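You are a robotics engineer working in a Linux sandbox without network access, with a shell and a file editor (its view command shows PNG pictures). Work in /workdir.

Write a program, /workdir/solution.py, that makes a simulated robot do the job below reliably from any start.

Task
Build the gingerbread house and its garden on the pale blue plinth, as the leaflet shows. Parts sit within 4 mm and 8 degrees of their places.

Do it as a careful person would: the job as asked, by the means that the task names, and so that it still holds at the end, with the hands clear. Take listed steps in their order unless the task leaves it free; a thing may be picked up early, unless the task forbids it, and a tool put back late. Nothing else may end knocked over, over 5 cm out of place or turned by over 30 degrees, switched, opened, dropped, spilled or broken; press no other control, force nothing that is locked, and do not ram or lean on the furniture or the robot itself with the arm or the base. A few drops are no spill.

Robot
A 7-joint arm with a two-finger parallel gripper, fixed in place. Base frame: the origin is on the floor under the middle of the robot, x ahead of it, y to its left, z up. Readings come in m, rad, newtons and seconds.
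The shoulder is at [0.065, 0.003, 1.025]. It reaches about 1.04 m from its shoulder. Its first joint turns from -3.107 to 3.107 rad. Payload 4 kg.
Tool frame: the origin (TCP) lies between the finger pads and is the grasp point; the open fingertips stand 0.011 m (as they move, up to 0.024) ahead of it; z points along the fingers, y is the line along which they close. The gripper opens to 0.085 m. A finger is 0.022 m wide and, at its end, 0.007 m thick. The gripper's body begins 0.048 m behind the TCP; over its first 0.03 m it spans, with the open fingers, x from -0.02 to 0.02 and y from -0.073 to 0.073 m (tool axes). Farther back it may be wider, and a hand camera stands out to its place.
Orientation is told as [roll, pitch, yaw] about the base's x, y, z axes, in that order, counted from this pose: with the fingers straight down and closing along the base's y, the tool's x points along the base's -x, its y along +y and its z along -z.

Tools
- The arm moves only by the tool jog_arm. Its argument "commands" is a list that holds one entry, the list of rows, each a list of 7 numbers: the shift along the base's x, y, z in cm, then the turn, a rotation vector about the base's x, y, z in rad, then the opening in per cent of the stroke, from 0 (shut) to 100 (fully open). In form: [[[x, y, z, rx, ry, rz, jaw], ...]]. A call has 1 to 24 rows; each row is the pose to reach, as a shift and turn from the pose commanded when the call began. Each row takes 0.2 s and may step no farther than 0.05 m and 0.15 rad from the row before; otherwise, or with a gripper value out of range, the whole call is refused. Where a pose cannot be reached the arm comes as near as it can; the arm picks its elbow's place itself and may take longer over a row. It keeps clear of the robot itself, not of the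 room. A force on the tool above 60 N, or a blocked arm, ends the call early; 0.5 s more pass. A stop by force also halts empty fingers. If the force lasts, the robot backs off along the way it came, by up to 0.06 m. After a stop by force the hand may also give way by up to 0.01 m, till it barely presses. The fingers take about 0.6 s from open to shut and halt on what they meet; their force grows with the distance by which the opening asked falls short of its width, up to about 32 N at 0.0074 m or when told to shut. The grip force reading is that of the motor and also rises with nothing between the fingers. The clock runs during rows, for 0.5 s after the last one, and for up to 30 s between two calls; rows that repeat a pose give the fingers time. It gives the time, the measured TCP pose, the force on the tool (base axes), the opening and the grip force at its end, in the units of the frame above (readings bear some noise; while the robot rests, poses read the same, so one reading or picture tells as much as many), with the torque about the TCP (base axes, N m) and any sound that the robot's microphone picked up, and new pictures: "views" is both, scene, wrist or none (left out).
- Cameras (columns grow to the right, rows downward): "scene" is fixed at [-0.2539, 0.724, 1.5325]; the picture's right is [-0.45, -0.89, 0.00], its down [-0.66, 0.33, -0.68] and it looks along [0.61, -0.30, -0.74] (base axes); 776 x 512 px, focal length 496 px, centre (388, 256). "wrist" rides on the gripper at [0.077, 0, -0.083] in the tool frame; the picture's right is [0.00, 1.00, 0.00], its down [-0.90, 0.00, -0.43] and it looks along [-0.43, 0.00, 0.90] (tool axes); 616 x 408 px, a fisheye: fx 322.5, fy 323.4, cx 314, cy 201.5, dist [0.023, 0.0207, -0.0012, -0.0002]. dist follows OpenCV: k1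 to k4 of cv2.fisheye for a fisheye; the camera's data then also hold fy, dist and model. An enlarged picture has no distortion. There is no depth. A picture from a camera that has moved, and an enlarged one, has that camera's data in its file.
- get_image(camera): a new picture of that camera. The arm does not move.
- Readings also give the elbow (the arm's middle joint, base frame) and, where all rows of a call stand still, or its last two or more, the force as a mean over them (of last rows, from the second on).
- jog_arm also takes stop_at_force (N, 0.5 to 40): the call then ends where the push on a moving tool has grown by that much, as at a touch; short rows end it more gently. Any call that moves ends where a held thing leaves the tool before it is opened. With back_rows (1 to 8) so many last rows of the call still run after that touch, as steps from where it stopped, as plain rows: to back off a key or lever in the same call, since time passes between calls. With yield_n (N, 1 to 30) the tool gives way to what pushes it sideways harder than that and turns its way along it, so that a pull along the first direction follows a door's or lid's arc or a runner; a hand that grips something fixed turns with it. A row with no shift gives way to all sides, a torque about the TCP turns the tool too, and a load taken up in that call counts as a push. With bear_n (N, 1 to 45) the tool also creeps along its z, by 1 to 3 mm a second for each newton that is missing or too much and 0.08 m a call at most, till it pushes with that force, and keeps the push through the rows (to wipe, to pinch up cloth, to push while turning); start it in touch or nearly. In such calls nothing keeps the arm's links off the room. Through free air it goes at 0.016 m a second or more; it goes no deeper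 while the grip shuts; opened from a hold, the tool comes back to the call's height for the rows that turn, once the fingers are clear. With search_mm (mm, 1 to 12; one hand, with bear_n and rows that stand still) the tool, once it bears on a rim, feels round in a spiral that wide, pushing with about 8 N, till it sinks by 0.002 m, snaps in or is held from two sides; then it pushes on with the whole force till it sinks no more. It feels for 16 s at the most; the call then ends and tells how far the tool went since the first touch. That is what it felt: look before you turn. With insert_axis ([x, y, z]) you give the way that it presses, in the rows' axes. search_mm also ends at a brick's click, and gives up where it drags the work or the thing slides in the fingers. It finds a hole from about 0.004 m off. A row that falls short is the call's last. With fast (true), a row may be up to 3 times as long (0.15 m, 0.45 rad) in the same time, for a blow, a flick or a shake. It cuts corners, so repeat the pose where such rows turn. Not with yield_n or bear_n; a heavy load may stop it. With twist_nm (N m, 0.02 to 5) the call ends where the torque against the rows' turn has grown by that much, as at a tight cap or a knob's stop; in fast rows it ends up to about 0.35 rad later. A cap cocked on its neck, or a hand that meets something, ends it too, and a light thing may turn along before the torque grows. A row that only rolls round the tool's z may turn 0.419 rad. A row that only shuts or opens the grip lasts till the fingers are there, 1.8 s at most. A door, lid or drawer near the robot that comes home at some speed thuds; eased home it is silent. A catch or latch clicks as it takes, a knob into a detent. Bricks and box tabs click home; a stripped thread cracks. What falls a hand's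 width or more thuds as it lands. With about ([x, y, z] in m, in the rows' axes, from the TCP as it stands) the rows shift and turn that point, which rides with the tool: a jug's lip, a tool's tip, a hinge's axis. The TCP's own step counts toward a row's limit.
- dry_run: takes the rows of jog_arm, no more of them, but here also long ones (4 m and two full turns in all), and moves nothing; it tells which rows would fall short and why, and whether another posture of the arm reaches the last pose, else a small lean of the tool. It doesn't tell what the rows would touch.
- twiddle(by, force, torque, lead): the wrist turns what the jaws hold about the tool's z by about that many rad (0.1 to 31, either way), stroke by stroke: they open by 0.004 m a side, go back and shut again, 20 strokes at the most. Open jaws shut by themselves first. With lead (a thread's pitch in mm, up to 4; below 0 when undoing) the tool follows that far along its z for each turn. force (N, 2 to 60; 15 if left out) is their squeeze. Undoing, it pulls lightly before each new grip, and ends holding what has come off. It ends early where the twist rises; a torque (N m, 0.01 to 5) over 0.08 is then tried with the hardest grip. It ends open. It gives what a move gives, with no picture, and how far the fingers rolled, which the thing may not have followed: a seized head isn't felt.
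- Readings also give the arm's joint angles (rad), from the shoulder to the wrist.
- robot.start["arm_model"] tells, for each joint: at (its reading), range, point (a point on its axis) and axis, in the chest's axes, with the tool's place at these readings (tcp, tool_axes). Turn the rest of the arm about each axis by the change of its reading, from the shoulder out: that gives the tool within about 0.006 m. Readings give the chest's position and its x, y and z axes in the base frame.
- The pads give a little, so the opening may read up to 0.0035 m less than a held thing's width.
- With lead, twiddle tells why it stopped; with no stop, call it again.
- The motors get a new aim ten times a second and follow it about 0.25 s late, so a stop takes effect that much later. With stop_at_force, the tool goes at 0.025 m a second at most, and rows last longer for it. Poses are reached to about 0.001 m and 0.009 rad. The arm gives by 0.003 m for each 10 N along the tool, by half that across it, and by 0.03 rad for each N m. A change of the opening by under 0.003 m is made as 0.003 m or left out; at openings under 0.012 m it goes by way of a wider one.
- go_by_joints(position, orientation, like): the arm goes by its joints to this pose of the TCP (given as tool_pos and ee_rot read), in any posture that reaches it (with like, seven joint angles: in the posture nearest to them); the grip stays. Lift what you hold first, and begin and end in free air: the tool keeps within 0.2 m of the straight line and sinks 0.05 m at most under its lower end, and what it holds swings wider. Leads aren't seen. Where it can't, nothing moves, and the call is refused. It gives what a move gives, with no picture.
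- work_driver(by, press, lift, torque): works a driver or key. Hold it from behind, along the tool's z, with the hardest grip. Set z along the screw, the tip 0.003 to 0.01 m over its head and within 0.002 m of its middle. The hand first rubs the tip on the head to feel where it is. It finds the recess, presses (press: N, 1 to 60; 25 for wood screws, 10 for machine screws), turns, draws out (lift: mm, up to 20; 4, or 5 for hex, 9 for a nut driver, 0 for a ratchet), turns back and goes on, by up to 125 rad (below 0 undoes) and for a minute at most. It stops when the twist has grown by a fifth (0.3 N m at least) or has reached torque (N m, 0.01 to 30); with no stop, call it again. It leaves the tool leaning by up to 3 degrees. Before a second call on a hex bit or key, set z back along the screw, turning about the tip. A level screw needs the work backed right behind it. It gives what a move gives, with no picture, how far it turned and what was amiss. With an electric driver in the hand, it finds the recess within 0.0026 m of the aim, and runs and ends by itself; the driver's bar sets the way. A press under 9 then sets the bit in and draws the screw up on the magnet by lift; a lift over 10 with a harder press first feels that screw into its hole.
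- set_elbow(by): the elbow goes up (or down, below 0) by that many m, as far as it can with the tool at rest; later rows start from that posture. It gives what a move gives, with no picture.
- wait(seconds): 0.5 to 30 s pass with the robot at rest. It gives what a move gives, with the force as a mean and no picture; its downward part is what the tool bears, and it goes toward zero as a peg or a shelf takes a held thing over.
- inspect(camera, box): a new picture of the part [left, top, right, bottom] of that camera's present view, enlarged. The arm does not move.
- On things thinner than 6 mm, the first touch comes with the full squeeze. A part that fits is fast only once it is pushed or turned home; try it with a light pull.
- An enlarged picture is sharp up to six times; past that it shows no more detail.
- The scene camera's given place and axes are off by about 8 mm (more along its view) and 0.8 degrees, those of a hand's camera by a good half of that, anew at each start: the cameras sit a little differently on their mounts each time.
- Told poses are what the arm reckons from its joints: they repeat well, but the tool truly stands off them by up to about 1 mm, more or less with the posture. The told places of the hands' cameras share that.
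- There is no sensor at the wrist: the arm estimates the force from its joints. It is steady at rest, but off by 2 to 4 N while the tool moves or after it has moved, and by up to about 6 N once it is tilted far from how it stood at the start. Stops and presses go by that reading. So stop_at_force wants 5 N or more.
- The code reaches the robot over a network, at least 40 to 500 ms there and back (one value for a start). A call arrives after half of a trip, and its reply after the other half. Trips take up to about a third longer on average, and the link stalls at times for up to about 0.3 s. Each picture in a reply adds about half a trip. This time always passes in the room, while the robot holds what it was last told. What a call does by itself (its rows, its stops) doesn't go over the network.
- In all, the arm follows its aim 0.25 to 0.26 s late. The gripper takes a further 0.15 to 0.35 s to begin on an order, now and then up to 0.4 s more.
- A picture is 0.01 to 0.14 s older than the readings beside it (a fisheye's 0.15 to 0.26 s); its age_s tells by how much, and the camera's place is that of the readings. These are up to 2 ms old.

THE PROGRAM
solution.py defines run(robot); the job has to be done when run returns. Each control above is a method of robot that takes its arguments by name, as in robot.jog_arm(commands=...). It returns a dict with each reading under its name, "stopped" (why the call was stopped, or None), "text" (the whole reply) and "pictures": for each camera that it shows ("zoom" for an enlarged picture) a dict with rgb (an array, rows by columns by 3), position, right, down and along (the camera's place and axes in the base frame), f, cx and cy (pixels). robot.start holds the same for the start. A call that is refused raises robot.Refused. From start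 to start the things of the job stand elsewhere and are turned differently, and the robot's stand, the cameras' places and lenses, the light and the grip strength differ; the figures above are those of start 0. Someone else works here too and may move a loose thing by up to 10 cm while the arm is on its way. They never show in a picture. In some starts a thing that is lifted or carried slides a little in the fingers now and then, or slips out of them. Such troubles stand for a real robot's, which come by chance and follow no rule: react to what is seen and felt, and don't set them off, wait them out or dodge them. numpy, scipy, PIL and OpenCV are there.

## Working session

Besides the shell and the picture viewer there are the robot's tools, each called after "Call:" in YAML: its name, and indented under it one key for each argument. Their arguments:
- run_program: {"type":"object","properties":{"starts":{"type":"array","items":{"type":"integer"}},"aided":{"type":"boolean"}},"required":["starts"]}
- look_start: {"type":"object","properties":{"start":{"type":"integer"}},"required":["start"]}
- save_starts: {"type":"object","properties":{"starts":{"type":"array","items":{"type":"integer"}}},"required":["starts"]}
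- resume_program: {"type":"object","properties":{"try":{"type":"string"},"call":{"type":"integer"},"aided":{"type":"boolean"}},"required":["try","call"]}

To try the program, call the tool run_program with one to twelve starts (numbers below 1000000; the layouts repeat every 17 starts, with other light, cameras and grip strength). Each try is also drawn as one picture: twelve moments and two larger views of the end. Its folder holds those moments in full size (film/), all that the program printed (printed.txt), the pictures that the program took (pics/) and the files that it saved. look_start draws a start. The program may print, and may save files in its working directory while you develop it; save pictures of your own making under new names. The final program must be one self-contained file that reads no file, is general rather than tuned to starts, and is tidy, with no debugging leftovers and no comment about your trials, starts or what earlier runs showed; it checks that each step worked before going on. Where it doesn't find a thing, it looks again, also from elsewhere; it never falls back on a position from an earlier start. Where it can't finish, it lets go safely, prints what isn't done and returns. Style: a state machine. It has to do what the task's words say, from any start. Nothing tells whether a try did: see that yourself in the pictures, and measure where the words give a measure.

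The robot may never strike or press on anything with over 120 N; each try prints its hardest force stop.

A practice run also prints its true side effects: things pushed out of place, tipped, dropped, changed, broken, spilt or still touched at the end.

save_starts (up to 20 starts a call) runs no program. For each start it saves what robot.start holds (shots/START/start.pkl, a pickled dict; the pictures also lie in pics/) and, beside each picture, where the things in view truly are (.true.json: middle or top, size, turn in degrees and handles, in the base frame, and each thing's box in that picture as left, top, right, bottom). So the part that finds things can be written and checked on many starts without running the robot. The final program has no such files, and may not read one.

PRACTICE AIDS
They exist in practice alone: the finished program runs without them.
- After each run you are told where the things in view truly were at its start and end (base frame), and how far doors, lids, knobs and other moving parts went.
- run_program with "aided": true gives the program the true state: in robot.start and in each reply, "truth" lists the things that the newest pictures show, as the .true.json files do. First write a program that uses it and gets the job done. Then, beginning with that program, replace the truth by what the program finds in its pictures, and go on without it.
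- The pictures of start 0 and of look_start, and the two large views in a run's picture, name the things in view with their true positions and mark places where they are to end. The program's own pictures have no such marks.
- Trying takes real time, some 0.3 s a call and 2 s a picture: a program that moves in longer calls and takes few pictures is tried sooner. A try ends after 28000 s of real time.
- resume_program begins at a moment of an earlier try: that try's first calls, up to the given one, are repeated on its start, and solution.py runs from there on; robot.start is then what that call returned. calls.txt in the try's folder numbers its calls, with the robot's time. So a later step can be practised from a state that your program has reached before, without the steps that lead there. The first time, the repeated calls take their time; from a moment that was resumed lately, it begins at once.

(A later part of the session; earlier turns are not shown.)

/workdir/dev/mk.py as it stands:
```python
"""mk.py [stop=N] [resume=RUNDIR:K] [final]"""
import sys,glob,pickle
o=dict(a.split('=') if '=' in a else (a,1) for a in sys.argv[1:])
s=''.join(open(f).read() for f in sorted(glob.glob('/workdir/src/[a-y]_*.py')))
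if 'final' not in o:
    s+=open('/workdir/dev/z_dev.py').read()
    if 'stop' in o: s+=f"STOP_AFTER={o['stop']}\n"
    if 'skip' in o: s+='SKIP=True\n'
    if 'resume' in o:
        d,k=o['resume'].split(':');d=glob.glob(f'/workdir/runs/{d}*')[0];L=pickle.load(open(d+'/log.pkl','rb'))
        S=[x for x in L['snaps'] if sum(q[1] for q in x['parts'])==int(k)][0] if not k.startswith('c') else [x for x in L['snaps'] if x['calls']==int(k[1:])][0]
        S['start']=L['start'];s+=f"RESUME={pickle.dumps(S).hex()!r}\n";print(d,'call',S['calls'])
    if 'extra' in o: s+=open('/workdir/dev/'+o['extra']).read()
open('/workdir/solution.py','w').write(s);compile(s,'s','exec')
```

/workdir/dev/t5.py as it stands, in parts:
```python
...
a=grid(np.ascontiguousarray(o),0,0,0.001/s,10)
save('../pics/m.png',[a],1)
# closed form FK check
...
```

```bash
cd /workdir && python - <<'E'
import cv2,numpy as np
d='runs/045_start112/pics/'
n=['901_zoom','904_zoom','913_zoom','914_zoom','919_zoom','920_zoom','925_zoom','926_zoom','930_zoom','932_zoom','936_zoom','937_zoom']
ims=[]
for k in n:
    im=cv2.imread(d+k+'.png');s=min(420/im.shape[1],330/im.shape[0]);im=cv2.resize(im,None,fx=s,fy=s,interpolation=cv2.INTER_AREA)
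    c=np.zeros((330,420,3),np.uint8);c[:im.shape[0],:im.shape[1]]=im;cv2.putText(c,k,(5,20),0,0.6,(0,255,255),2);ims.append(c)
cv2.imwrite('pics/m.png',np.vstack([np.hstack(ims[i:i+4]) for i in range(0,12,4)]))
E
sed -n 840,906p runs/045_start112/calls.txt | tr '\n' ';'; cat dev/z_dev.py
```

```text
840 1466.8 s inspect;841 1467.3 s inspect;842 1474.7 s jog_arm;843 1475.8 s jog_arm;844 1476.2 s inspect;845 1479.6 s jog_arm;846 1480.7 s jog_arm;847 1481.1 s inspect;848 1483.4 s jog_arm;849 1486.1 s jog_arm;850 1490.4 s jog_arm;851 1494.7 s jog_arm;852 1496.4 s set_elbow;853 1498.1 s jog_arm;854 1499.2 s jog_arm;855 1499.6 s get_image;856 1500.3 s inspect;857 1500.9 s inspect;858 1503.3 s jog_arm;859 1505.3 s jog_arm;860 1506.4 s jog_arm;861 1506.8 s get_image;862 1507.5 s inspect;863 1508.1 s inspect;864 1510.5 s jog_arm;865 1512.6 s jog_arm;866 1513.7 s jog_arm;867 1514.1 s get_image;868 1514.7 s inspect;869 1515.4 s inspect;870 1518.2 s jog_arm;871 1519.3 s jog_arm;872 1519.7 s get_image;873 1520.4 s inspect;874 1521.0 s inspect;875 1523.7 s jog_arm;876 1526.6 s jog_arm;877 1527.7 s jog_arm;878 1528.1 s inspect;879 1528.8 s inspect;880 1532.0 s jog_arm;881 1533.2 s set_elbow;882 1534.3 s jog_arm;883 1534.7 s get_image;884 1538.7 s jog_arm;885 1542.4 s jog_arm;886 1543.6 s set_elbow;887 1544.7 s jog_arm;888 1545.1 s get_image;889 1549.8 s jog_arm;890 1551.5 s set_elbow;891 1552.6 s jog_arm;892 1553.0 s get_image;893 1555.9 s jog_arm;894 1557.1 s set_elbow;895 1558.3 s jog_arm;896 1558.7 s get_image;897 1562.7 s jog_arm;898 1566.4 s jog_arm;899 1568.2 s set_elbow;900 1569.3 s jog_arm;901 1569.7 s get_image;902 1574.4 s jog_arm;903 1575.6 s set_elbow;904 1576.7 s jog_arm;905 1577.1 s get_image;906 1594.6 s jog_arm;

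# ==== DEV
import pickle, time, sys, traceback
LOG = {'fits': [], 'views': [], 'snaps': [], 'truth': []}
_txt = open('log.txt', 'w')
np.set_printoptions(suppress=True, linewidth=200)
NAMES = {id(v): k for k, v in list(globals().items()) if isinstance(v, Shape)}
NAMES.update({id(v): f'FIXTURES[{k}]' for k, v in enumerate(FIXTURES)})
CUR = {'state': '', 'calls': 0, 'time': 0, 'pics': 0, 'b': None}
def say(*a): print(*a, file=_txt, flush=True)
class Spy:
    def __init__(self, robot): self._r = robot; self.start = robot.start; self.Refused = robot.Refused
    def __getattr__(self, name):
        def call(**k):
            CUR['calls'] += 1
            try: r = getattr(self._r, name)(**k)
            except self._r.Refused as e:
                say('   REFUSED', name, str(e)[:200]); raise
            CUR['time'] = r.get('time_s', CUR['time']); CUR['pics'] += len(r.get('pictures') or {})
            if r.get('stopped'): say('   STOPPED', name, r['stopped'][:70], r.get('tool_pos'), r.get('contact_force'), r.get('gripper_width'), r.get('grip_force'))
            if r.get('sound') or 'sound' in r.get('text', '').lower(): say('   SOUND', r.get('sound'), r['text'][-200:].replace('\n', ' '))
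            if r.get('truth'): LOG['truth'].append((CUR['calls'], r['truth']))
            return r
        return call
_view0 = Cameras._view
def _view1(self, camera, picture):
    v = _view0(self, camera, picture); v.index = len(LOG['views'])
    LOG['views'].append(dict(n=CUR['pics'], call=CUR['calls'], camera=camera, pose=v.pose, focal=v.focal, centre=v.centre, fisheye=v.fisheye, white=v.white,
        tool=self.arm.pose, width=self.arm.width, elbow=self.arm.elbow, shoulder=self.arm.shoulder, state=CUR['state'], sum=int(v.rgb.sum())))
    return v
Cameras._view = _view1
def _note(who, body, views, others, pivot, prior, pose, text, **more):
    b = CUR['b']; d = motion_of(inverse(body.pose) @ pose)
    LOG['fits'].append(dict(who=who, state=CUR['state'], part=b.part and b.part.name, shape=NAMES[id(body.shape)], pose=body.pose, prior=prior, pivot=pivot,
        views=[(v.index, v.pose, v.white, v.blockers[0].pose) for v in views], others=[(NAMES[id(o.shape)], o.pose) for o in others], **more))
    say(f"   fit{len(LOG['fits'])-1} {who} {NAMES[id(body.shape)]} {text} d{(d[:3]/MM).round(1)}{(d[3:]/DEG).round(1)}")
_fit0 = fit
def fit(body, views, prior, others=(), pivot=None):
    r = _fit0(body, views, prior, others, pivot)
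    who = sys._getframe(1).f_code.co_name
    if who in ('calibrate', 'register_scene', 'sight_plinth'): _note(who.replace('plinth', 'held'), body, views, others, pivot, prior, r.pose, f'q{r.quality:.2f}', result=tuple(r))
    return r
_track0 = track
def track(body, views, others, pivot, usual, possible, limit=math.inf):
    r = _track0(body, views, others, pivot, usual, possible, limit)
    _note(sys._getframe(2).f_code.co_name, body, views, others, pivot, usual, r.pose, f'm{r.merit:.2f}', result=(r.pose, r.merit, 0, usual), possible=possible, shade=views[0].shade if views else 0)
    return r
def _tell(name):
    f = getattr(Bench, name)
    def g(self, part, *a, **k):
        r = f(self, part, *a, **k)
        if sys._getframe(1).f_code.co_name != '<genexpr>':
            K = None if r.pose is None else inverse(self.kit) @ r.pose
            say(f'   {name} {part.name} m{r.merit:.2f}', '' if K is None else f'{(placed(K, part.shape.middle)/MM).round()} up{K[2,:3].round(1)} x{K[:3,0].round(1)}')
        return r
    setattr(Bench, name, g)
for _n in ('locate', 'seated', 'at_rest'): _tell(_n)
_grip0 = Arm.grip
def _grip1(self, o):
    _grip0(self, o)
    if CUR['state'] == 'grip' and self.squeeze > .25: say(f'   ask {o:.1f} -> {self.width:.1f}/{self.squeeze:.1f}')
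Arm.grip = _grip1
_follow0 = Arm.follow
def _follow1(self, poses, *a, **k):
    ok = _follow0(self, poses, *a, **k)
    if not ok: say('   SHORT', (motion_of(inverse(poses[-1]) @ self.pose)).round(3), self.joints.round(2), self.joints_for(self.pose).round(2))
    return ok
Arm.follow = _follow1
def _snap(b):
    return dict(calls=CUR['calls'], kit=b.kit, errors=dict(b.cameras.errors), whites=dict(b.cameras.whites), parts=[(p.pose, p.done) for p in b.bench.parts],
                opening=b.arm.opening, aim=b.arm.aim, arrivals=b.arm.arrivals)
def _wrap(name):
    f = getattr(Builder, name)
    @functools.wraps(f)
    def g(self, *a, **k):
        CUR['state'] = name; p = self.part
        if name == 'choose':
            LOG['snaps'].append(_snap(self)); pickle.dump(LOG, open('log.pkl', 'wb'))
            q = next((q for q in self.bench.parts if not q.done), None)
            if SKIP and q and self.attempts[q.name] >= 2: q.done = True; print('SKIPPED', q.name); say('SKIPPED', q.name)
            if sum(q.done for q in self.bench.parts) >= STOP_AFTER: return self.finish
        s = ''
        if p is not None and p.pose is not None and self.plan is not None and name in ('align', 'insert', 'withdraw', 'release', 'check', 'choose'):
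            d = motion_of(inverse(self.plan.place.goal) @ p.pose); s = f'off{(d[:3]/MM).round(1)}{(d[3:]/DEG).round(1)} done={p.done}'
        if name == 'grip' and self.plan:
            P = self.plan; K = inverse(self.kit) @ P.pick.pose @ P.grasp.pose; T = inverse(self.kit) @ P.place.goal @ P.grasp.pose
            s = f'plan {P.cost:.1f} g{P.grasp.cost:.1f} pk{P.pick.cost:.1f} z{K[:3,2].round(1)} x{K[:3,0].round(1)} -> z{T[:3,2].round(1)} x{T[:3,0].round(1)} r{len(P.place.route)} {P.final}'
        say(f"[{CUR['calls']} t{CUR['time']:.0f} c{time.process_time():.0f}] {name} {p.name if p and name in ('reach','examine','search','choose') else ''} w{self.arm.width:.1f} g{self.arm.squeeze:.1f} F{self.arm.force.round(0)} {s}")
        return f(self, *a, **k)
    setattr(Builder, name, g)
STOP_AFTER = 99
SKIP = False
RESUME = None
def run(robot):
    for n in STATES:
        if hasattr(Builder, n): _wrap(n)
    if RESUME:
        S = pickle.loads(bytes.fromhex(RESUME)); now = robot.start; spy = Spy(robot); spy.start = S['start']; CUR['calls'] = S['calls']
        b = CUR['b'] = Builder(spy); b.arm._read({**now, 'stopped': None})
        b.kit = S['kit']; b.cameras.errors, b.cameras.whites = S['errors'], S['whites']; b.arm.opening, b.arm.aim, b.arm.arrivals = S['opening'], S['aim'], S['arrivals']
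        b.bench = Bench(b.kit); b.planner = Planner(b.arm, b.cameras, b.bench)
        for p, (pose, done) in zip(b.bench.parts, S['parts']): p.pose, p.done = pose, done
        b.find_kit = b.choose
    else:
        b = CUR['b'] = Builder(Spy(robot))
    LOG['start'] = {k: v for k, v in b.robot.start.items() if k not in ('pictures', 'truth', 'text')}
    LOG['start']['pictures'] = {k: {**v, 'rgb': np.zeros(np.shape(v['rgb']), np.uint8)[:, :, :0]} for k, v in b.robot.start['pictures'].items()}
    try: b.run()
    except Exception: traceback.print_exc(); say(traceback.format_exc())
    finally:
        if b.bench: LOG['snaps'].append(_snap(b))
        pickle.dump(LOG, open('log.pkl', 'wb'))
STATES = 'find_kit calibrate survey choose search examine reach grip lift carry approach align insert withdraw release check let_go lost recover review finish set_aside check_plinth'.split()
```

View /workdir/pics/m.png

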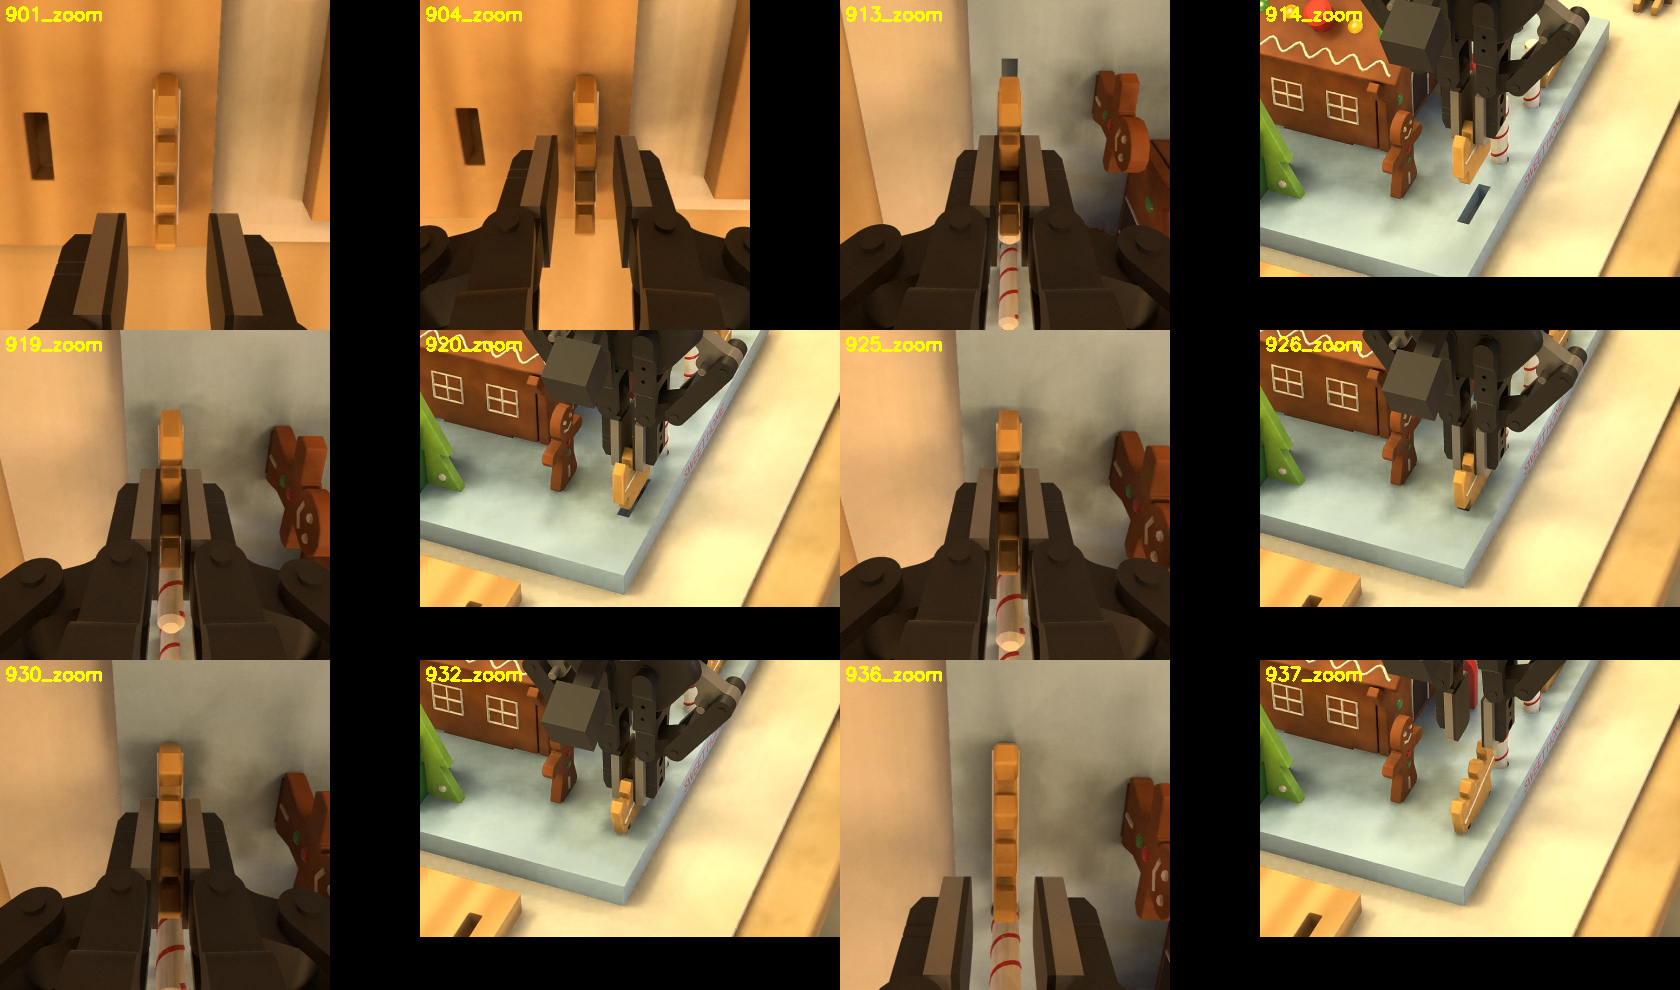

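```bash
cd /workdir && cp solution.py solution_run045.py && python dev/mk.py && cat src/c_vision.py | sed -n 95,330p
```

```text
        glare = 0.6 * (logs.max(-1) > math.log(258)) if colour == "icing" else 0
        return np.maximum(likeness(logs - self.white, colour, self.shade), glare)

    def flattened(self, image, plane, xs, ys):
        """An image of this view redrawn on a grid in the x-y plane of a pose, and which cells lie in the picture."""
        grid = np.stack([*np.meshgrid(xs, ys), np.zeros((len(ys), len(xs)))], -1)
        pixels = self.project(placed(plane, grid))
        return self.sample(image, pixels), self.inside(pixels)


class Trace:
    """How strongly a picture shows an edge at each distance from where a body's edges are expected."""

    def __init__(self, view, body, others, reach):
        points, tangents, first, second, outward, lengths, colours = body.shape.edges
        rays = unit(placed(inverse(body.pose), view.eye) - points)
        facing = np.c_[(first * rays).sum(1), (second * rays).sum(1)]
        bend = (first * second).sum(1)
        rim, mark = (facing[:, 0] > 0) != (facing[:, 1] > 0), bend > 0.9999
        keep = rim | (facing.min(1) > 0.25) & (mark | (bend < 0.85))
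        keep[keep] = view.sees(placed(body.pose, points[keep]), [body, *others])
        across = np.cross(tangents, rays)
        lengths = lengths * np.linalg.norm(across, axis=1)
        across = unit(across) * np.sign((across * outward).sum(1))[:, None]
        inset = body.shape.rounding * np.where(rim[:, None], 1.414 * outward - across, 0.414 * outward)
        self.view, self.points = view, (points - inset * ~mark[:, None])[keep]
        self.weights = (lengths * np.where(rim, 1.0, np.where(mark, 0.7, 0.3)))[keep]
        if not keep.any():
            return
        world = placed(body.pose, self.points)
        self.pixels = view.project(world)
        along, aside = (view.project(placed(body.pose, self.points + 0.1 * MM * way[keep])) - self.pixels
                        for way in (tangents, across))
        self.normals = unit(along)[:, ::-1] * [-1, 1]
        self.normals *= np.sign((self.normals * aside).sum(1))[:, None]
        self.scale = view.focal[0] / np.linalg.norm(world.mean(0) - view.eye)
        self.span = int(np.clip(reach * self.scale, 4, 90)) + 3
        lines = self.pixels[:, None] + self.normals[:, None] * np.arange(-self.span, self.span + 1)[:, None]
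        taps = [lines + along[:, None] * k for k in (-6, 0, 6)]
        slope = gaussian_filter1d(sum(view.sample(view.logs, tap) for tap in taps) / 3, 0.9, axis=1, order=1)
        self.contrast = np.linalg.norm(slope, axis=2) * view.inside(lines)
        self.response = self.contrast ** 2 / (self.contrast ** 2 + 0.04 ** 2)
        bounding = np.where(rim | mark, colours[:len(keep)], "")[keep]
        for colour in set(bounding) & set(PALETTE) if view.white is not None else ():
            rows, gap = bounding == colour, max(2, round(0.5 * MM * self.scale))
            match = np.pad(view.likeness(lines[rows], colour), ((0, 0), (gap, gap)), "edge")
            self.response[rows] *= 0.25 + 0.75 * match[:, :-2 * gap] * (1 - 0.6 * match[:, 2 * gap:])

    def offsets(self, pose):
        """How many pixels each edge sample lies outward of where it was traced, with the body at this pose."""
        return ((self.view.project(placed(pose, self.points)) - self.pixels) * self.normals).sum(1)

    def peaks(self, offsets):
        """Offset and strength of the edge that lies nearest to each of these offsets."""
        cells, rows = np.arange(1 - self.span, self.span), np.arange(len(offsets))
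        before, here, after = self.contrast[:, :-2], self.contrast[:, 1:-1], self.contrast[:, 2:]
        slack = 1.0 + 0.3 * MM * self.scale
        merit = (self.response[:, 1:-1] * ((here >= before) & (here > after))
                 * np.exp(-0.5 * ((cells - offsets[:, None]) / slack) ** 2))
        best = merit.argmax(1)
        before, here, after = before[rows, best], here[rows, best], after[rows, best]
        return cells[best] + 0.5 * (after - before) / np.maximum(2 * here - before - after, 1e-6), merit[rows, best]


Fit = collections.namedtuple("Fit", "pose quality")


def spread(x, y, z, roll, pitch, yaw):
    """Standard deviations of a pose, from millimetres and degrees."""
    return np.r_[np.array([x, y, z]) * MM, np.array([roll, pitch, yaw]) * DEG]


def fit(body, views, prior, others=(), pivot=None):
    """Fits a body's edges to pictures.

    The body may have moved, along and about the axes of `pivot`, by the standard deviations `prior`.  The result
    holds the pose and the share of the edges that were found.
    """
    pivot = body.pose if pivot is None else pivot
    local, rng = inverse(pivot) @ body.pose, np.random.default_rng(0)
    lever = np.linalg.norm(placed(local, body.shape.corners), axis=1).max()
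    change, width = np.zeros(6), 1.0

    def pose_at(amounts):
        return pivot @ motion(amounts * prior) @ local

    for stage in range(3):
        reach = 3 * width * (prior[:3].max() + lever * prior[3:].max())
        traces = [Trace(view, Body(body.shape, pose_at(change)), others, reach) for view in views]
        traces = [trace for trace in traces if len(trace.points) > 3]
        if not traces:
            return Fit(body.pose, 0.0)
        rates = [np.column_stack([trace.offsets(pose_at(change + step)) for step in np.eye(6) * 0.01]) / 0.01
                 for trace in traces]
        if stage < 2:
            change = change + best_shift(traces, rates, change, width, rng)
        width *= 0.3
    for _ in range(5):
        information, pull, found = np.eye(6), -change, 0.0
        for trace, rate in zip(traces, rates):
            offsets = trace.offsets(pose_at(change))
            peaks, strength = trace.peaks(offsets)
            weights = trace.weights / (10 * MM) * strength ** 2 / (0.4 ** 2 + (0.15 * MM * trace.scale) ** 2)
            information += rate.T @ (rate * weights[:, None])
            pull = pull + rate.T @ (weights * (peaks - offsets))
            found += trace.weights @ strength
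        change = change + np.linalg.solve(information, pull)
    return Fit(pose_at(change), found / sum(trace.weights.sum() for trace in traces))


def best_shift(traces, rates, change, width, rng):
    """The further change of pose that lays the edges best on the traces, by sampling ever more narrowly."""
    total = sum(trace.weights.sum() for trace in traces)

    def ranked(trials, blur):
        scores = -0.5 * ((change + trials) ** 2).sum(1) / 100
        for trace, rate in zip(traces, rates):
            offsets = trials @ rate.T
            response = gaussian_filter1d(trace.response, max(0.7, blur * np.median(offsets.std(0))), axis=1)
            response[:, [0, -1]] = 0
            cells = np.clip(np.rint(offsets).astype(int) + trace.span, 0, 2 * trace.span)
            scores += response[np.arange(len(rate)), cells] @ trace.weights / total
        return trials[np.argsort(-scores)]

    best, covariance = np.zeros(6), np.eye(6) * (1.4 * width) ** 2
    for count in (1500, 600, 400, 300, 300, 200, 200):
        elite = ranked(np.vstack([best, rng.multivariate_normal(best, covariance, count)]), 0.12)[:25]
        best, covariance = elite[0], 0.8 * np.cov(elite.T) + 0.12 * covariance
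    lines = np.vstack([np.eye(6), np.linalg.svd(np.vstack(rates), full_matrices=False)[2]])
    for _ in range(2):
        best = ranked(best + np.vstack([lines * step for step in np.linspace(-4, 4, 65) * width]), 0)[0]
    return best


def agreement(body, views, others, shifts=np.zeros((1, 3))):
    """How well, from 0 to 1, a body's visible skin has the right colours in the pictures, for each of some shifts."""
    points, normals, colours = (column[::len(column) // 150 + 1] for column in body.shape.skin)
    points, normals = placed(body.pose, points), normals @ body.pose[:3, :3].T
    right, total = collections.defaultdict(float), collections.defaultdict(float)
    for view in views:
        facing = (unit(view.eye - points) * normals).sum(1)
        seen = facing > 0.3
        seen[seen] = view.sees(points[seen], [body, *others])
        for colour in set(colours[seen]) & set(PALETTE):
            rows = seen & (colours == colour)
            right[colour] += view.likeness(view.project(points[rows] + shifts[:, None]), colour) @ facing[rows]
            total[colour] += facing[rows].sum()
    if not total:
        return np.zeros(len(shifts))
    return np.exp(sum(total[c] * np.log(right[c] / total[c] + 0.01) for c in total) / sum(total.values()))


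Finding = collections.namedtuple("Finding", "merit pose")
NOTHING = Finding(0.0, None)


def best_of(findings):
    return max([NOTHING, *findings], key=lambda finding: finding.merit)


def measure(body, views, others, prior, pivot):
    """Fits a body, and rates from 0 to 1 how well both edges and colours bear the fit out."""
    result = fit(body, views, prior, others, pivot)
    return Finding(result.quality * agreement(Body(body.shape, result.pose), views, others)[0], result.pose)


def track(body, views, others, pivot, usual, possible, limit=math.inf):
    """Measures a body that is usually about where it is thought to be, but may have slid or turned much farther.

    `usual` and `possible` are standard deviations along and about the axes of `pivot`, which slides by `limit` times
    the latter at most.  A pose that would hide much of the body explains less of the pictures, and counts for less.
    """
    def allowed(slide):
        return (np.abs(slide @ pivot[:3, :3]) < limit * possible[:3]).all()

    def in_view(pose):
        return sum(Trace(view, Body(body.shape, pose), others, 0).weights.sum() for view in views) + 1 * MM

    best = measure(body, views, others, usual, pivot)
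    steps = [np.arange(-4, 5) * 1.5 * reach if reach > 2 * MM else [0] for reach in possible[:3]]
    slides = np.array(list(filter(allowed, np.array(list(itertools.product(*steps))) @ pivot[:3, :3].T)))
    scores = agreement(Body(body.shape, best.pose), views, others, slides)
    slide = slides[np.argmax(scores * (1 - 2 * np.linalg.norm(slides, axis=1)))]
    starts = [shifted(best.pose, slide)] if slide.any() else []
    if best.merit < 0.65:
        turns = [sign * 2.3 * angles for angles in np.diag(possible)[3:] if angles.max() > 5 * DEG for sign in (1, -1)]
        starts += [body.pose] + [pivot @ motion(six) @ inverse(pivot) @ body.pose for six in turns]
    poses = [fit(Body(body.shape, start), views, possible, others, pivot).pose for start in starts]
    rivals = [measure(Body(body.shape, pose), views, others, usual, pivot) for pose in poses]
    expected = in_view(best.pose)
    rival = best_of(Finding(merit * min(1.0, in_view(pose) / expected), pose)
                    for merit, pose in rivals if allowed((pose @ inverse(body.pose) @ pivot - pivot)[:3, 3]))
    return rival if rival.merit > 1.1 * best.merit + 0.06 else best


def find_plinth(view, shoulder, yaws):
    """The best fit of the plinth anywhere in a picture, starting from its pattern of pale blue and dark slots."""
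    cell, half = 5 * MM, 42
    pattern = np.zeros((8 * half + 1,) * 2, np.float32)
    for outline, value in [(rectangle(0, 0, 210, 280), 1)] + [(mark[1], 0) for mark in PLINTH.marks]:
        cv2.fillConvexPoly(pattern, np.rint(outline * MM / cell * 4 + 4 * half).astype(np.int32), value)
    pattern = cv2.resize(pattern, (2 * half + 1,) * 2, interpolation=cv2.INTER_AREA)
    rim = cv2.dilate(pattern, np.ones((9, 9), np.uint8))
    colours = view.rgb.astype(np.float32)
    blueness = np.minimum(colours[..., 2] - 0.6 * colours[..., 0], colours[..., 0] - 20)
    steps, best = np.arange(-1.0, 1.0, cell), (-1.0, None)
    planes = [frame(shoulder - UP * depth) for depth in np.arange(0.16, 0.42, 0.03)]
    maps = [view.flattened(blueness, plane, steps, steps) for plane in planes]
    for yaw in yaws:
        rotate = cv2.getRotationMatrix2D((half, half), -yaw, 1)
        template, mask = (cv2.warpAffine(image, rotate, pattern.shape) for image in (pattern, rim))
        template = mask * (template - (template * mask).sum() / mask.sum())
        for plane, (image, valid) in zip(planes, maps):
            scores = cv2.matchTemplate(image * valid, template, cv2.TM_CCORR) / np.abs(template).sum()
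            _, score, _, (column, row) = cv2.minMaxLoc(scores)
            if score > best[0]:
                best = score, plane @ frame([steps[column + half], steps[row + half], 0], turn(UP * yaw * DEG))
    ray = unit(best[1][:3, 3] - view.eye)
    fits = [fit(Body(PLINTH, shifted(best[1], ray * depth)), [view], spread(6, 6, 12, 0.7, 0.7, 2))
            for depth in np.arange(-0.06, 0.2, 0.025)]
    return max(fits, key=lambda result: result.quality)


def camera_depth(view, seat):
    """How far along the tool the wrist camera sits, judged by the open fingertips from about its seat on the tool."""
    view = copy.copy(view)
    view.pose, view.blockers = seat, []
    tips = fit(Body(OPEN_FINGERTIPS, np.eye(4)), [view], spread(0.5, 0.5, 1.5, 0.01, 0.01, 0.01))
    return seat[2, 3] - tips.pose[2, 3]


def calibrate(tools, views, plinths, mount):
    """The wrist camera's error on its mount and the plinth's pose that agree best with the plinth's fits.

    These leave the camera's place along the tool uncertain, so a second round takes that from the fingertips.
    """
```

Call:
run_program:
  starts: [112]
  aided: false

```text
start 112: the program ran to its end; ended at 1587 s after 930 calls; force stops 0; side effects: none; picture: runs/046_start112/film.png
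truly, at the start (base frame, m): candy stick middle [0.064, 0.559, 0.76], turned -45.0 degrees; window gable middle [0.315, 0.605, 0.781], turned -45.0 degrees; side wall middle [0.226, 0.693, 0.762], turned -45.0 degrees; side wall middle [0.195, 0.661, 0.762], turned -45.0 degrees; chocolate chimney middle [0.711, 0.112, 0.745], turned -48.0 degrees; door gable middle [0.283, 0.573, 0.781], turned -45.0 degrees; dark tree half middle [0.156, 0.636, 0.76], turned -45.0 degrees; dark tree half middle [0.216, 0.576, 0.76], turned -45.0 degrees; biscuit door middle [0.276, 0.516, 0.755], turned -45.0 degrees; gingerbread figure middle [0.244, 0.484, 0.763], turned -45.0 degrees; wafer fence middle [0.124, 0.605, 0.749], turned -45.0 degrees; wafer fence middle [0.184, 0.544, 0.749], turned -45.0 degrees; light tree half middle [0.467, 0.141, 0.759], turned -45.0 degrees; roof panel middle [0.346, 0.179, 0.735], turned 45.0 degrees; gumdrop middle [0.004, 0.553, 0.74], turned -11.0 degrees; light tree half middle [0.527, 0.081, 0.759], turned -45.0 degrees
truly, at the end (base frame, m): candy stick middle [0.328, 0.328, 0.761], turned -45.0 degrees; window gable middle [0.464, 0.422, 0.782], turned -45.0 degrees; side wall middle [0.399, 0.422, 0.763], turned -135.0 degrees; side wall middle [0.465, 0.356, 0.763], turned 45.0 degrees; chocolate chimney middle [0.454, 0.411, 0.851], turned 135.0 degrees; door gable middle [0.399, 0.356, 0.782], turned -45.0 degrees; dark tree half middle [0.363, 0.471, 0.761], turned 135.0 degrees; dark tree half middle [0.514, 0.321, 0.761], turned -45.0 degrees; biscuit door middle [0.395, 0.327, 0.756], turned 45.0 degrees; gingerbread figure middle [0.329, 0.393, 0.764], turned -45.0 degrees; wafer fence middle [0.296, 0.36, 0.75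], turned 135.0 degrees; wafer fence middle [0.402, 0.254, 0.75], turned 135.0 degrees; light tree half middle [0.363, 0.471, 0.775], turned 45.0 degrees; roof panel middle [0.408, 0.413, 0.824], turned 135.0 degrees; gumdrop middle [0.43, 0.288, 0.744], turned 17.0 degrees; light tree half middle [0.514, 0.321, 0.775], turned 45.0 degrees
the house and its garden are built
```

```bash
cd /workdir && sed -n 330,440p src/c_vision.py; grep -n "class Cameras" -A75 src/e_arm.py; cat runs/045_start112/pics/930_zoom.json; cat dev/rl.py
```

```text
    """
    points = box(105, 140, (0, 0)) * MM
    seen = [placed(inverse(view.pose) @ plinth, points) for view, plinth in zip(views, plinths)]
    level = frame(plinths[0][:3, 3], turn(UP * math.atan2(plinths[0][1, 0], plinths[0][0, 0])))
    prior = np.r_[spread(5, 5, 7, 0.6, 0.6, 0.6), spread(50, 50, 50, 0.1, 0.1, 10)]

    def solve(depth, doubt):
        def misses(amounts):
            error, change = (motion(six) for six in (amounts * prior).reshape(2, 6))
            gaps = [placed(tool @ mount @ error, corners) - placed(level @ change, points)
                    for tool, corners in zip(tools, seen)]
            return np.r_[np.ravel(gaps) / (0.7 * MM), amounts, ((mount @ error)[2, 3] - depth) / doubt]

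        result = least_squares(misses, np.zeros(12), loss="soft_l1", f_scale=2.0)
        error, change = (motion(six) for six in (result.x * prior).reshape(2, 6))
        return error, level @ change, 0.7 * MM * np.sqrt(np.mean(result.fun[:-13] ** 2))

    seat = mount @ solve(0.0, math.inf)[0]
    return solve(np.median([camera_depth(view, seat) for view in views]), 0.1 * MM)
176:class Cameras:
177-    """Takes pictures and corrects them for how each camera truly sits and renders colours."""
178-
179-    def __init__(self, robot, arm):
180-        self.robot, self.arm = robot, arm
181-        self.lenses = {name: View(picture) for name, picture in robot.start["pictures"].items()}
182-        self.mount = inverse(arm.pose) @ self.lenses["wrist"].pose
183-        self.errors = {name: np.eye(4) for name in self.lenses}
184-        self.whites = dict.fromkeys(self.lenses)
185-
186-    def _view(self, camera, picture):
187-        view, opening = View(picture), round(self.arm.width)
188-        view.pose, view.white = view.pose @ self.errors[camera], self.whites[camera]
189-        view.blockers = [Body(hand(opening, camera == "scene"), self.arm.pose)]
190-        view.blockers += self.arm.links() if camera == "scene" else []
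191-        return view
192-
193-    def whole(self, camera):
194-        return self._view(camera, self.robot.get_image(camera=camera)["pictures"][camera])
195-
196-    def close_up(self, camera, points, least=90):
197-        """An enlarged picture that holds the points, or the whole picture if they lie outside it."""
198-        lens = self.lenses[camera]
199-        if camera == "wrist":
200-            lens.pose = self.arm.pose @ self.mount
201-        pixels = lens.project(placed(lens.pose @ inverse(lens.pose @ self.errors[camera]), points))
202-        low, high = np.maximum(pixels.min(0), 0), np.minimum(pixels.max(0), lens.size)
203-        if (high - low).min() <= 0:
204-            return self.whole(camera)
205-        half = np.minimum(max((high - low).max() * 0.55, least / 2), lens.size / 2)
206-        middle = np.clip((low + high) / 2, half, lens.size - half)
207-        corners = [int(value) for value in (*middle - half, *middle + half)]
208-        return self._view(camera, self.robot.inspect(camera=camera, box=corners)["pictures"]["zoom"])
209-
210-    def tool_for(self, target, distance, heading, tilt, above=0.12):
211-        """The tool's pose from which the wrist camera sees a target `above` rad over the middle of its picture.
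212-
213-        It looks from a distance, toward a heading and tilted from straight down by an angle.
214-        """
215-        level = turn(UP * heading)
216-        sight = level @ [math.sin(tilt), 0, -math.cos(tilt)]
217-        rotation = level @ turn(-Y_AXIS * (tilt + above)) @ np.array([[0, 1, 0], [1, 0, 0], [0, 0, -1.0]])
218-        return frame(target - distance * sight, rotation) @ inverse(self.mount)
{"position": [0.2397, 0.4166, 0.8587], "right": [0.7051, 0.7091, 0.0006], "down": [0.6292, -0.6261, 0.4606], "along": [0.327, -0.3243, -0.8877], "f": 653.2, "cx": 311.7, "cy": 191.8, "age_s": 0.185}from ld import *
import _all
class Run:
    def __init__(s,name):
        s.dir=glob.glob(f'/workdir/runs/{name}*')[0];s.L=pickle.load(open(s.dir+'/log.pkl','rb'))
        s.files=[f for f in sorted(glob.glob(s.dir+'/pics/*.png'),key=lambda f:int(os.path.basename(f).split('_')[0])) if not os.path.basename(f).startswith('000_')]
        s.kit=s.L['snaps'][-1]['kit'] if s.L['snaps'] else None;s.fits=s.L['fits']
    def rgb(s,i):
        d=s.L['views'][i]
        for k in sorted(range(len(s.files)),key=lambda k:abs(k-(d['n']-1)))[:6]:
            im=cv2.imread(s.files[k])[:,:,::-1].copy()
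            if int(im.sum())==d['sum']: return im
        raise KeyError(i)
    def view(s,i,pose=None,white=None,tool=None):
        d=s.L['views'][i];v=View.__new__(View);v.rgb=s.rgb(i);v.pose=d['pose'] if pose is None else pose
        v.focal,v.centre,v.fisheye=d['focal'],d['centre'],d['fisheye'];v.size=np.array(v.rgb.shape[1::-1]);v.white=d['white'] if white is None else white
        v.shade=d.get("shade",0);v.camera=d['camera'];v.blockers=[Body(hand(round(d['width']),v.camera=='scene'),d['tool'] if tool is None else tool)]
        if v.camera=='scene':
            a=Arm.__new__(Arm);a.shoulder=d['shoulder'];a.elbow=d['elbow'];a.pose=d['tool'];v.blockers+=a.links()
        return v
    def fit(s,k):
        f=s.fits[k];sh=lambda n:eval(n,vars(_all))
        return Body(sh(f['shape']),f['pose']),[s.view(*v) for v in f['views']],f['prior'],[Body(sh(n),p) for n,p in f['others']],f['pivot'],Fit(*f['result'][:2])
def show(d): return f"{(d[:3]/MM).round(1)}{(d[3:]/DEG).round(1)}"
def label(im,t): cv2.putText(im,t,(4,16),0,.5,(0,0,0),3);cv2.putText(im,t,(4,16),0,.5,(255,255,255),1);return im
def rect(v,plane,x0,x1,y0,y1,s=6,grid=10,outl=()):
    xs=np.arange(x0*s,x1*s)/s*MM;ys=np.arange(y1*s,y0*s,-1)/s*MM
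    im=v.flattened(v.rgb,plane,xs,ys)[0].copy()
    for x in range(-200,200,grid):
        for y in range(-200,200,grid): cv2.drawMarker(im,(int((x-x0)*s),int((y1-y)*s)),(255,255,255) if x and y else (0,255,255),cv2.MARKER_CROSS,5)
    for o in outl: cv2.polylines(im,[((np.array(o)-[x0,y1])*[s,-s]*16).astype(np.int32)],True,(0,255,255),1,cv2.LINE_AA,4)
    return im
if __name__=='__main__':
    R=Run(sys.argv[1]);ims=[];o=dict(a.split('=') for a in sys.argv[2:] if '=' in a)
    for k in [int(a) for a in sys.argv[2:] if '=' not in a]:
        b,V,prior,O,pv,r=R.fit(k)
        for v in V:
            im=v.rgb.copy()
            if o.get('p'): im=draw(v,[b],im,(255,0,255),O)
            if not o.get('raw'): im=draw(v,[Body(b.shape,r.pose)],im,(0,255,255),O)
            if o.get('h'): im=draw(v,v.blockers[:1],im,(255,255,0)) 
            sc=int(o.get('s',440))/max(im.shape[:2]);ims.append(label(cv2.resize(im,None,fx=sc,fy=sc,interpolation=cv2.INTER_AREA),f'{k} {R.fits[k]["who"]} q{r.quality:.2f}'))
    save('m.png',ims,int(o.get('c',4 if len(ims)>6 else 3 if len(ims)!=4 else 2)))
```

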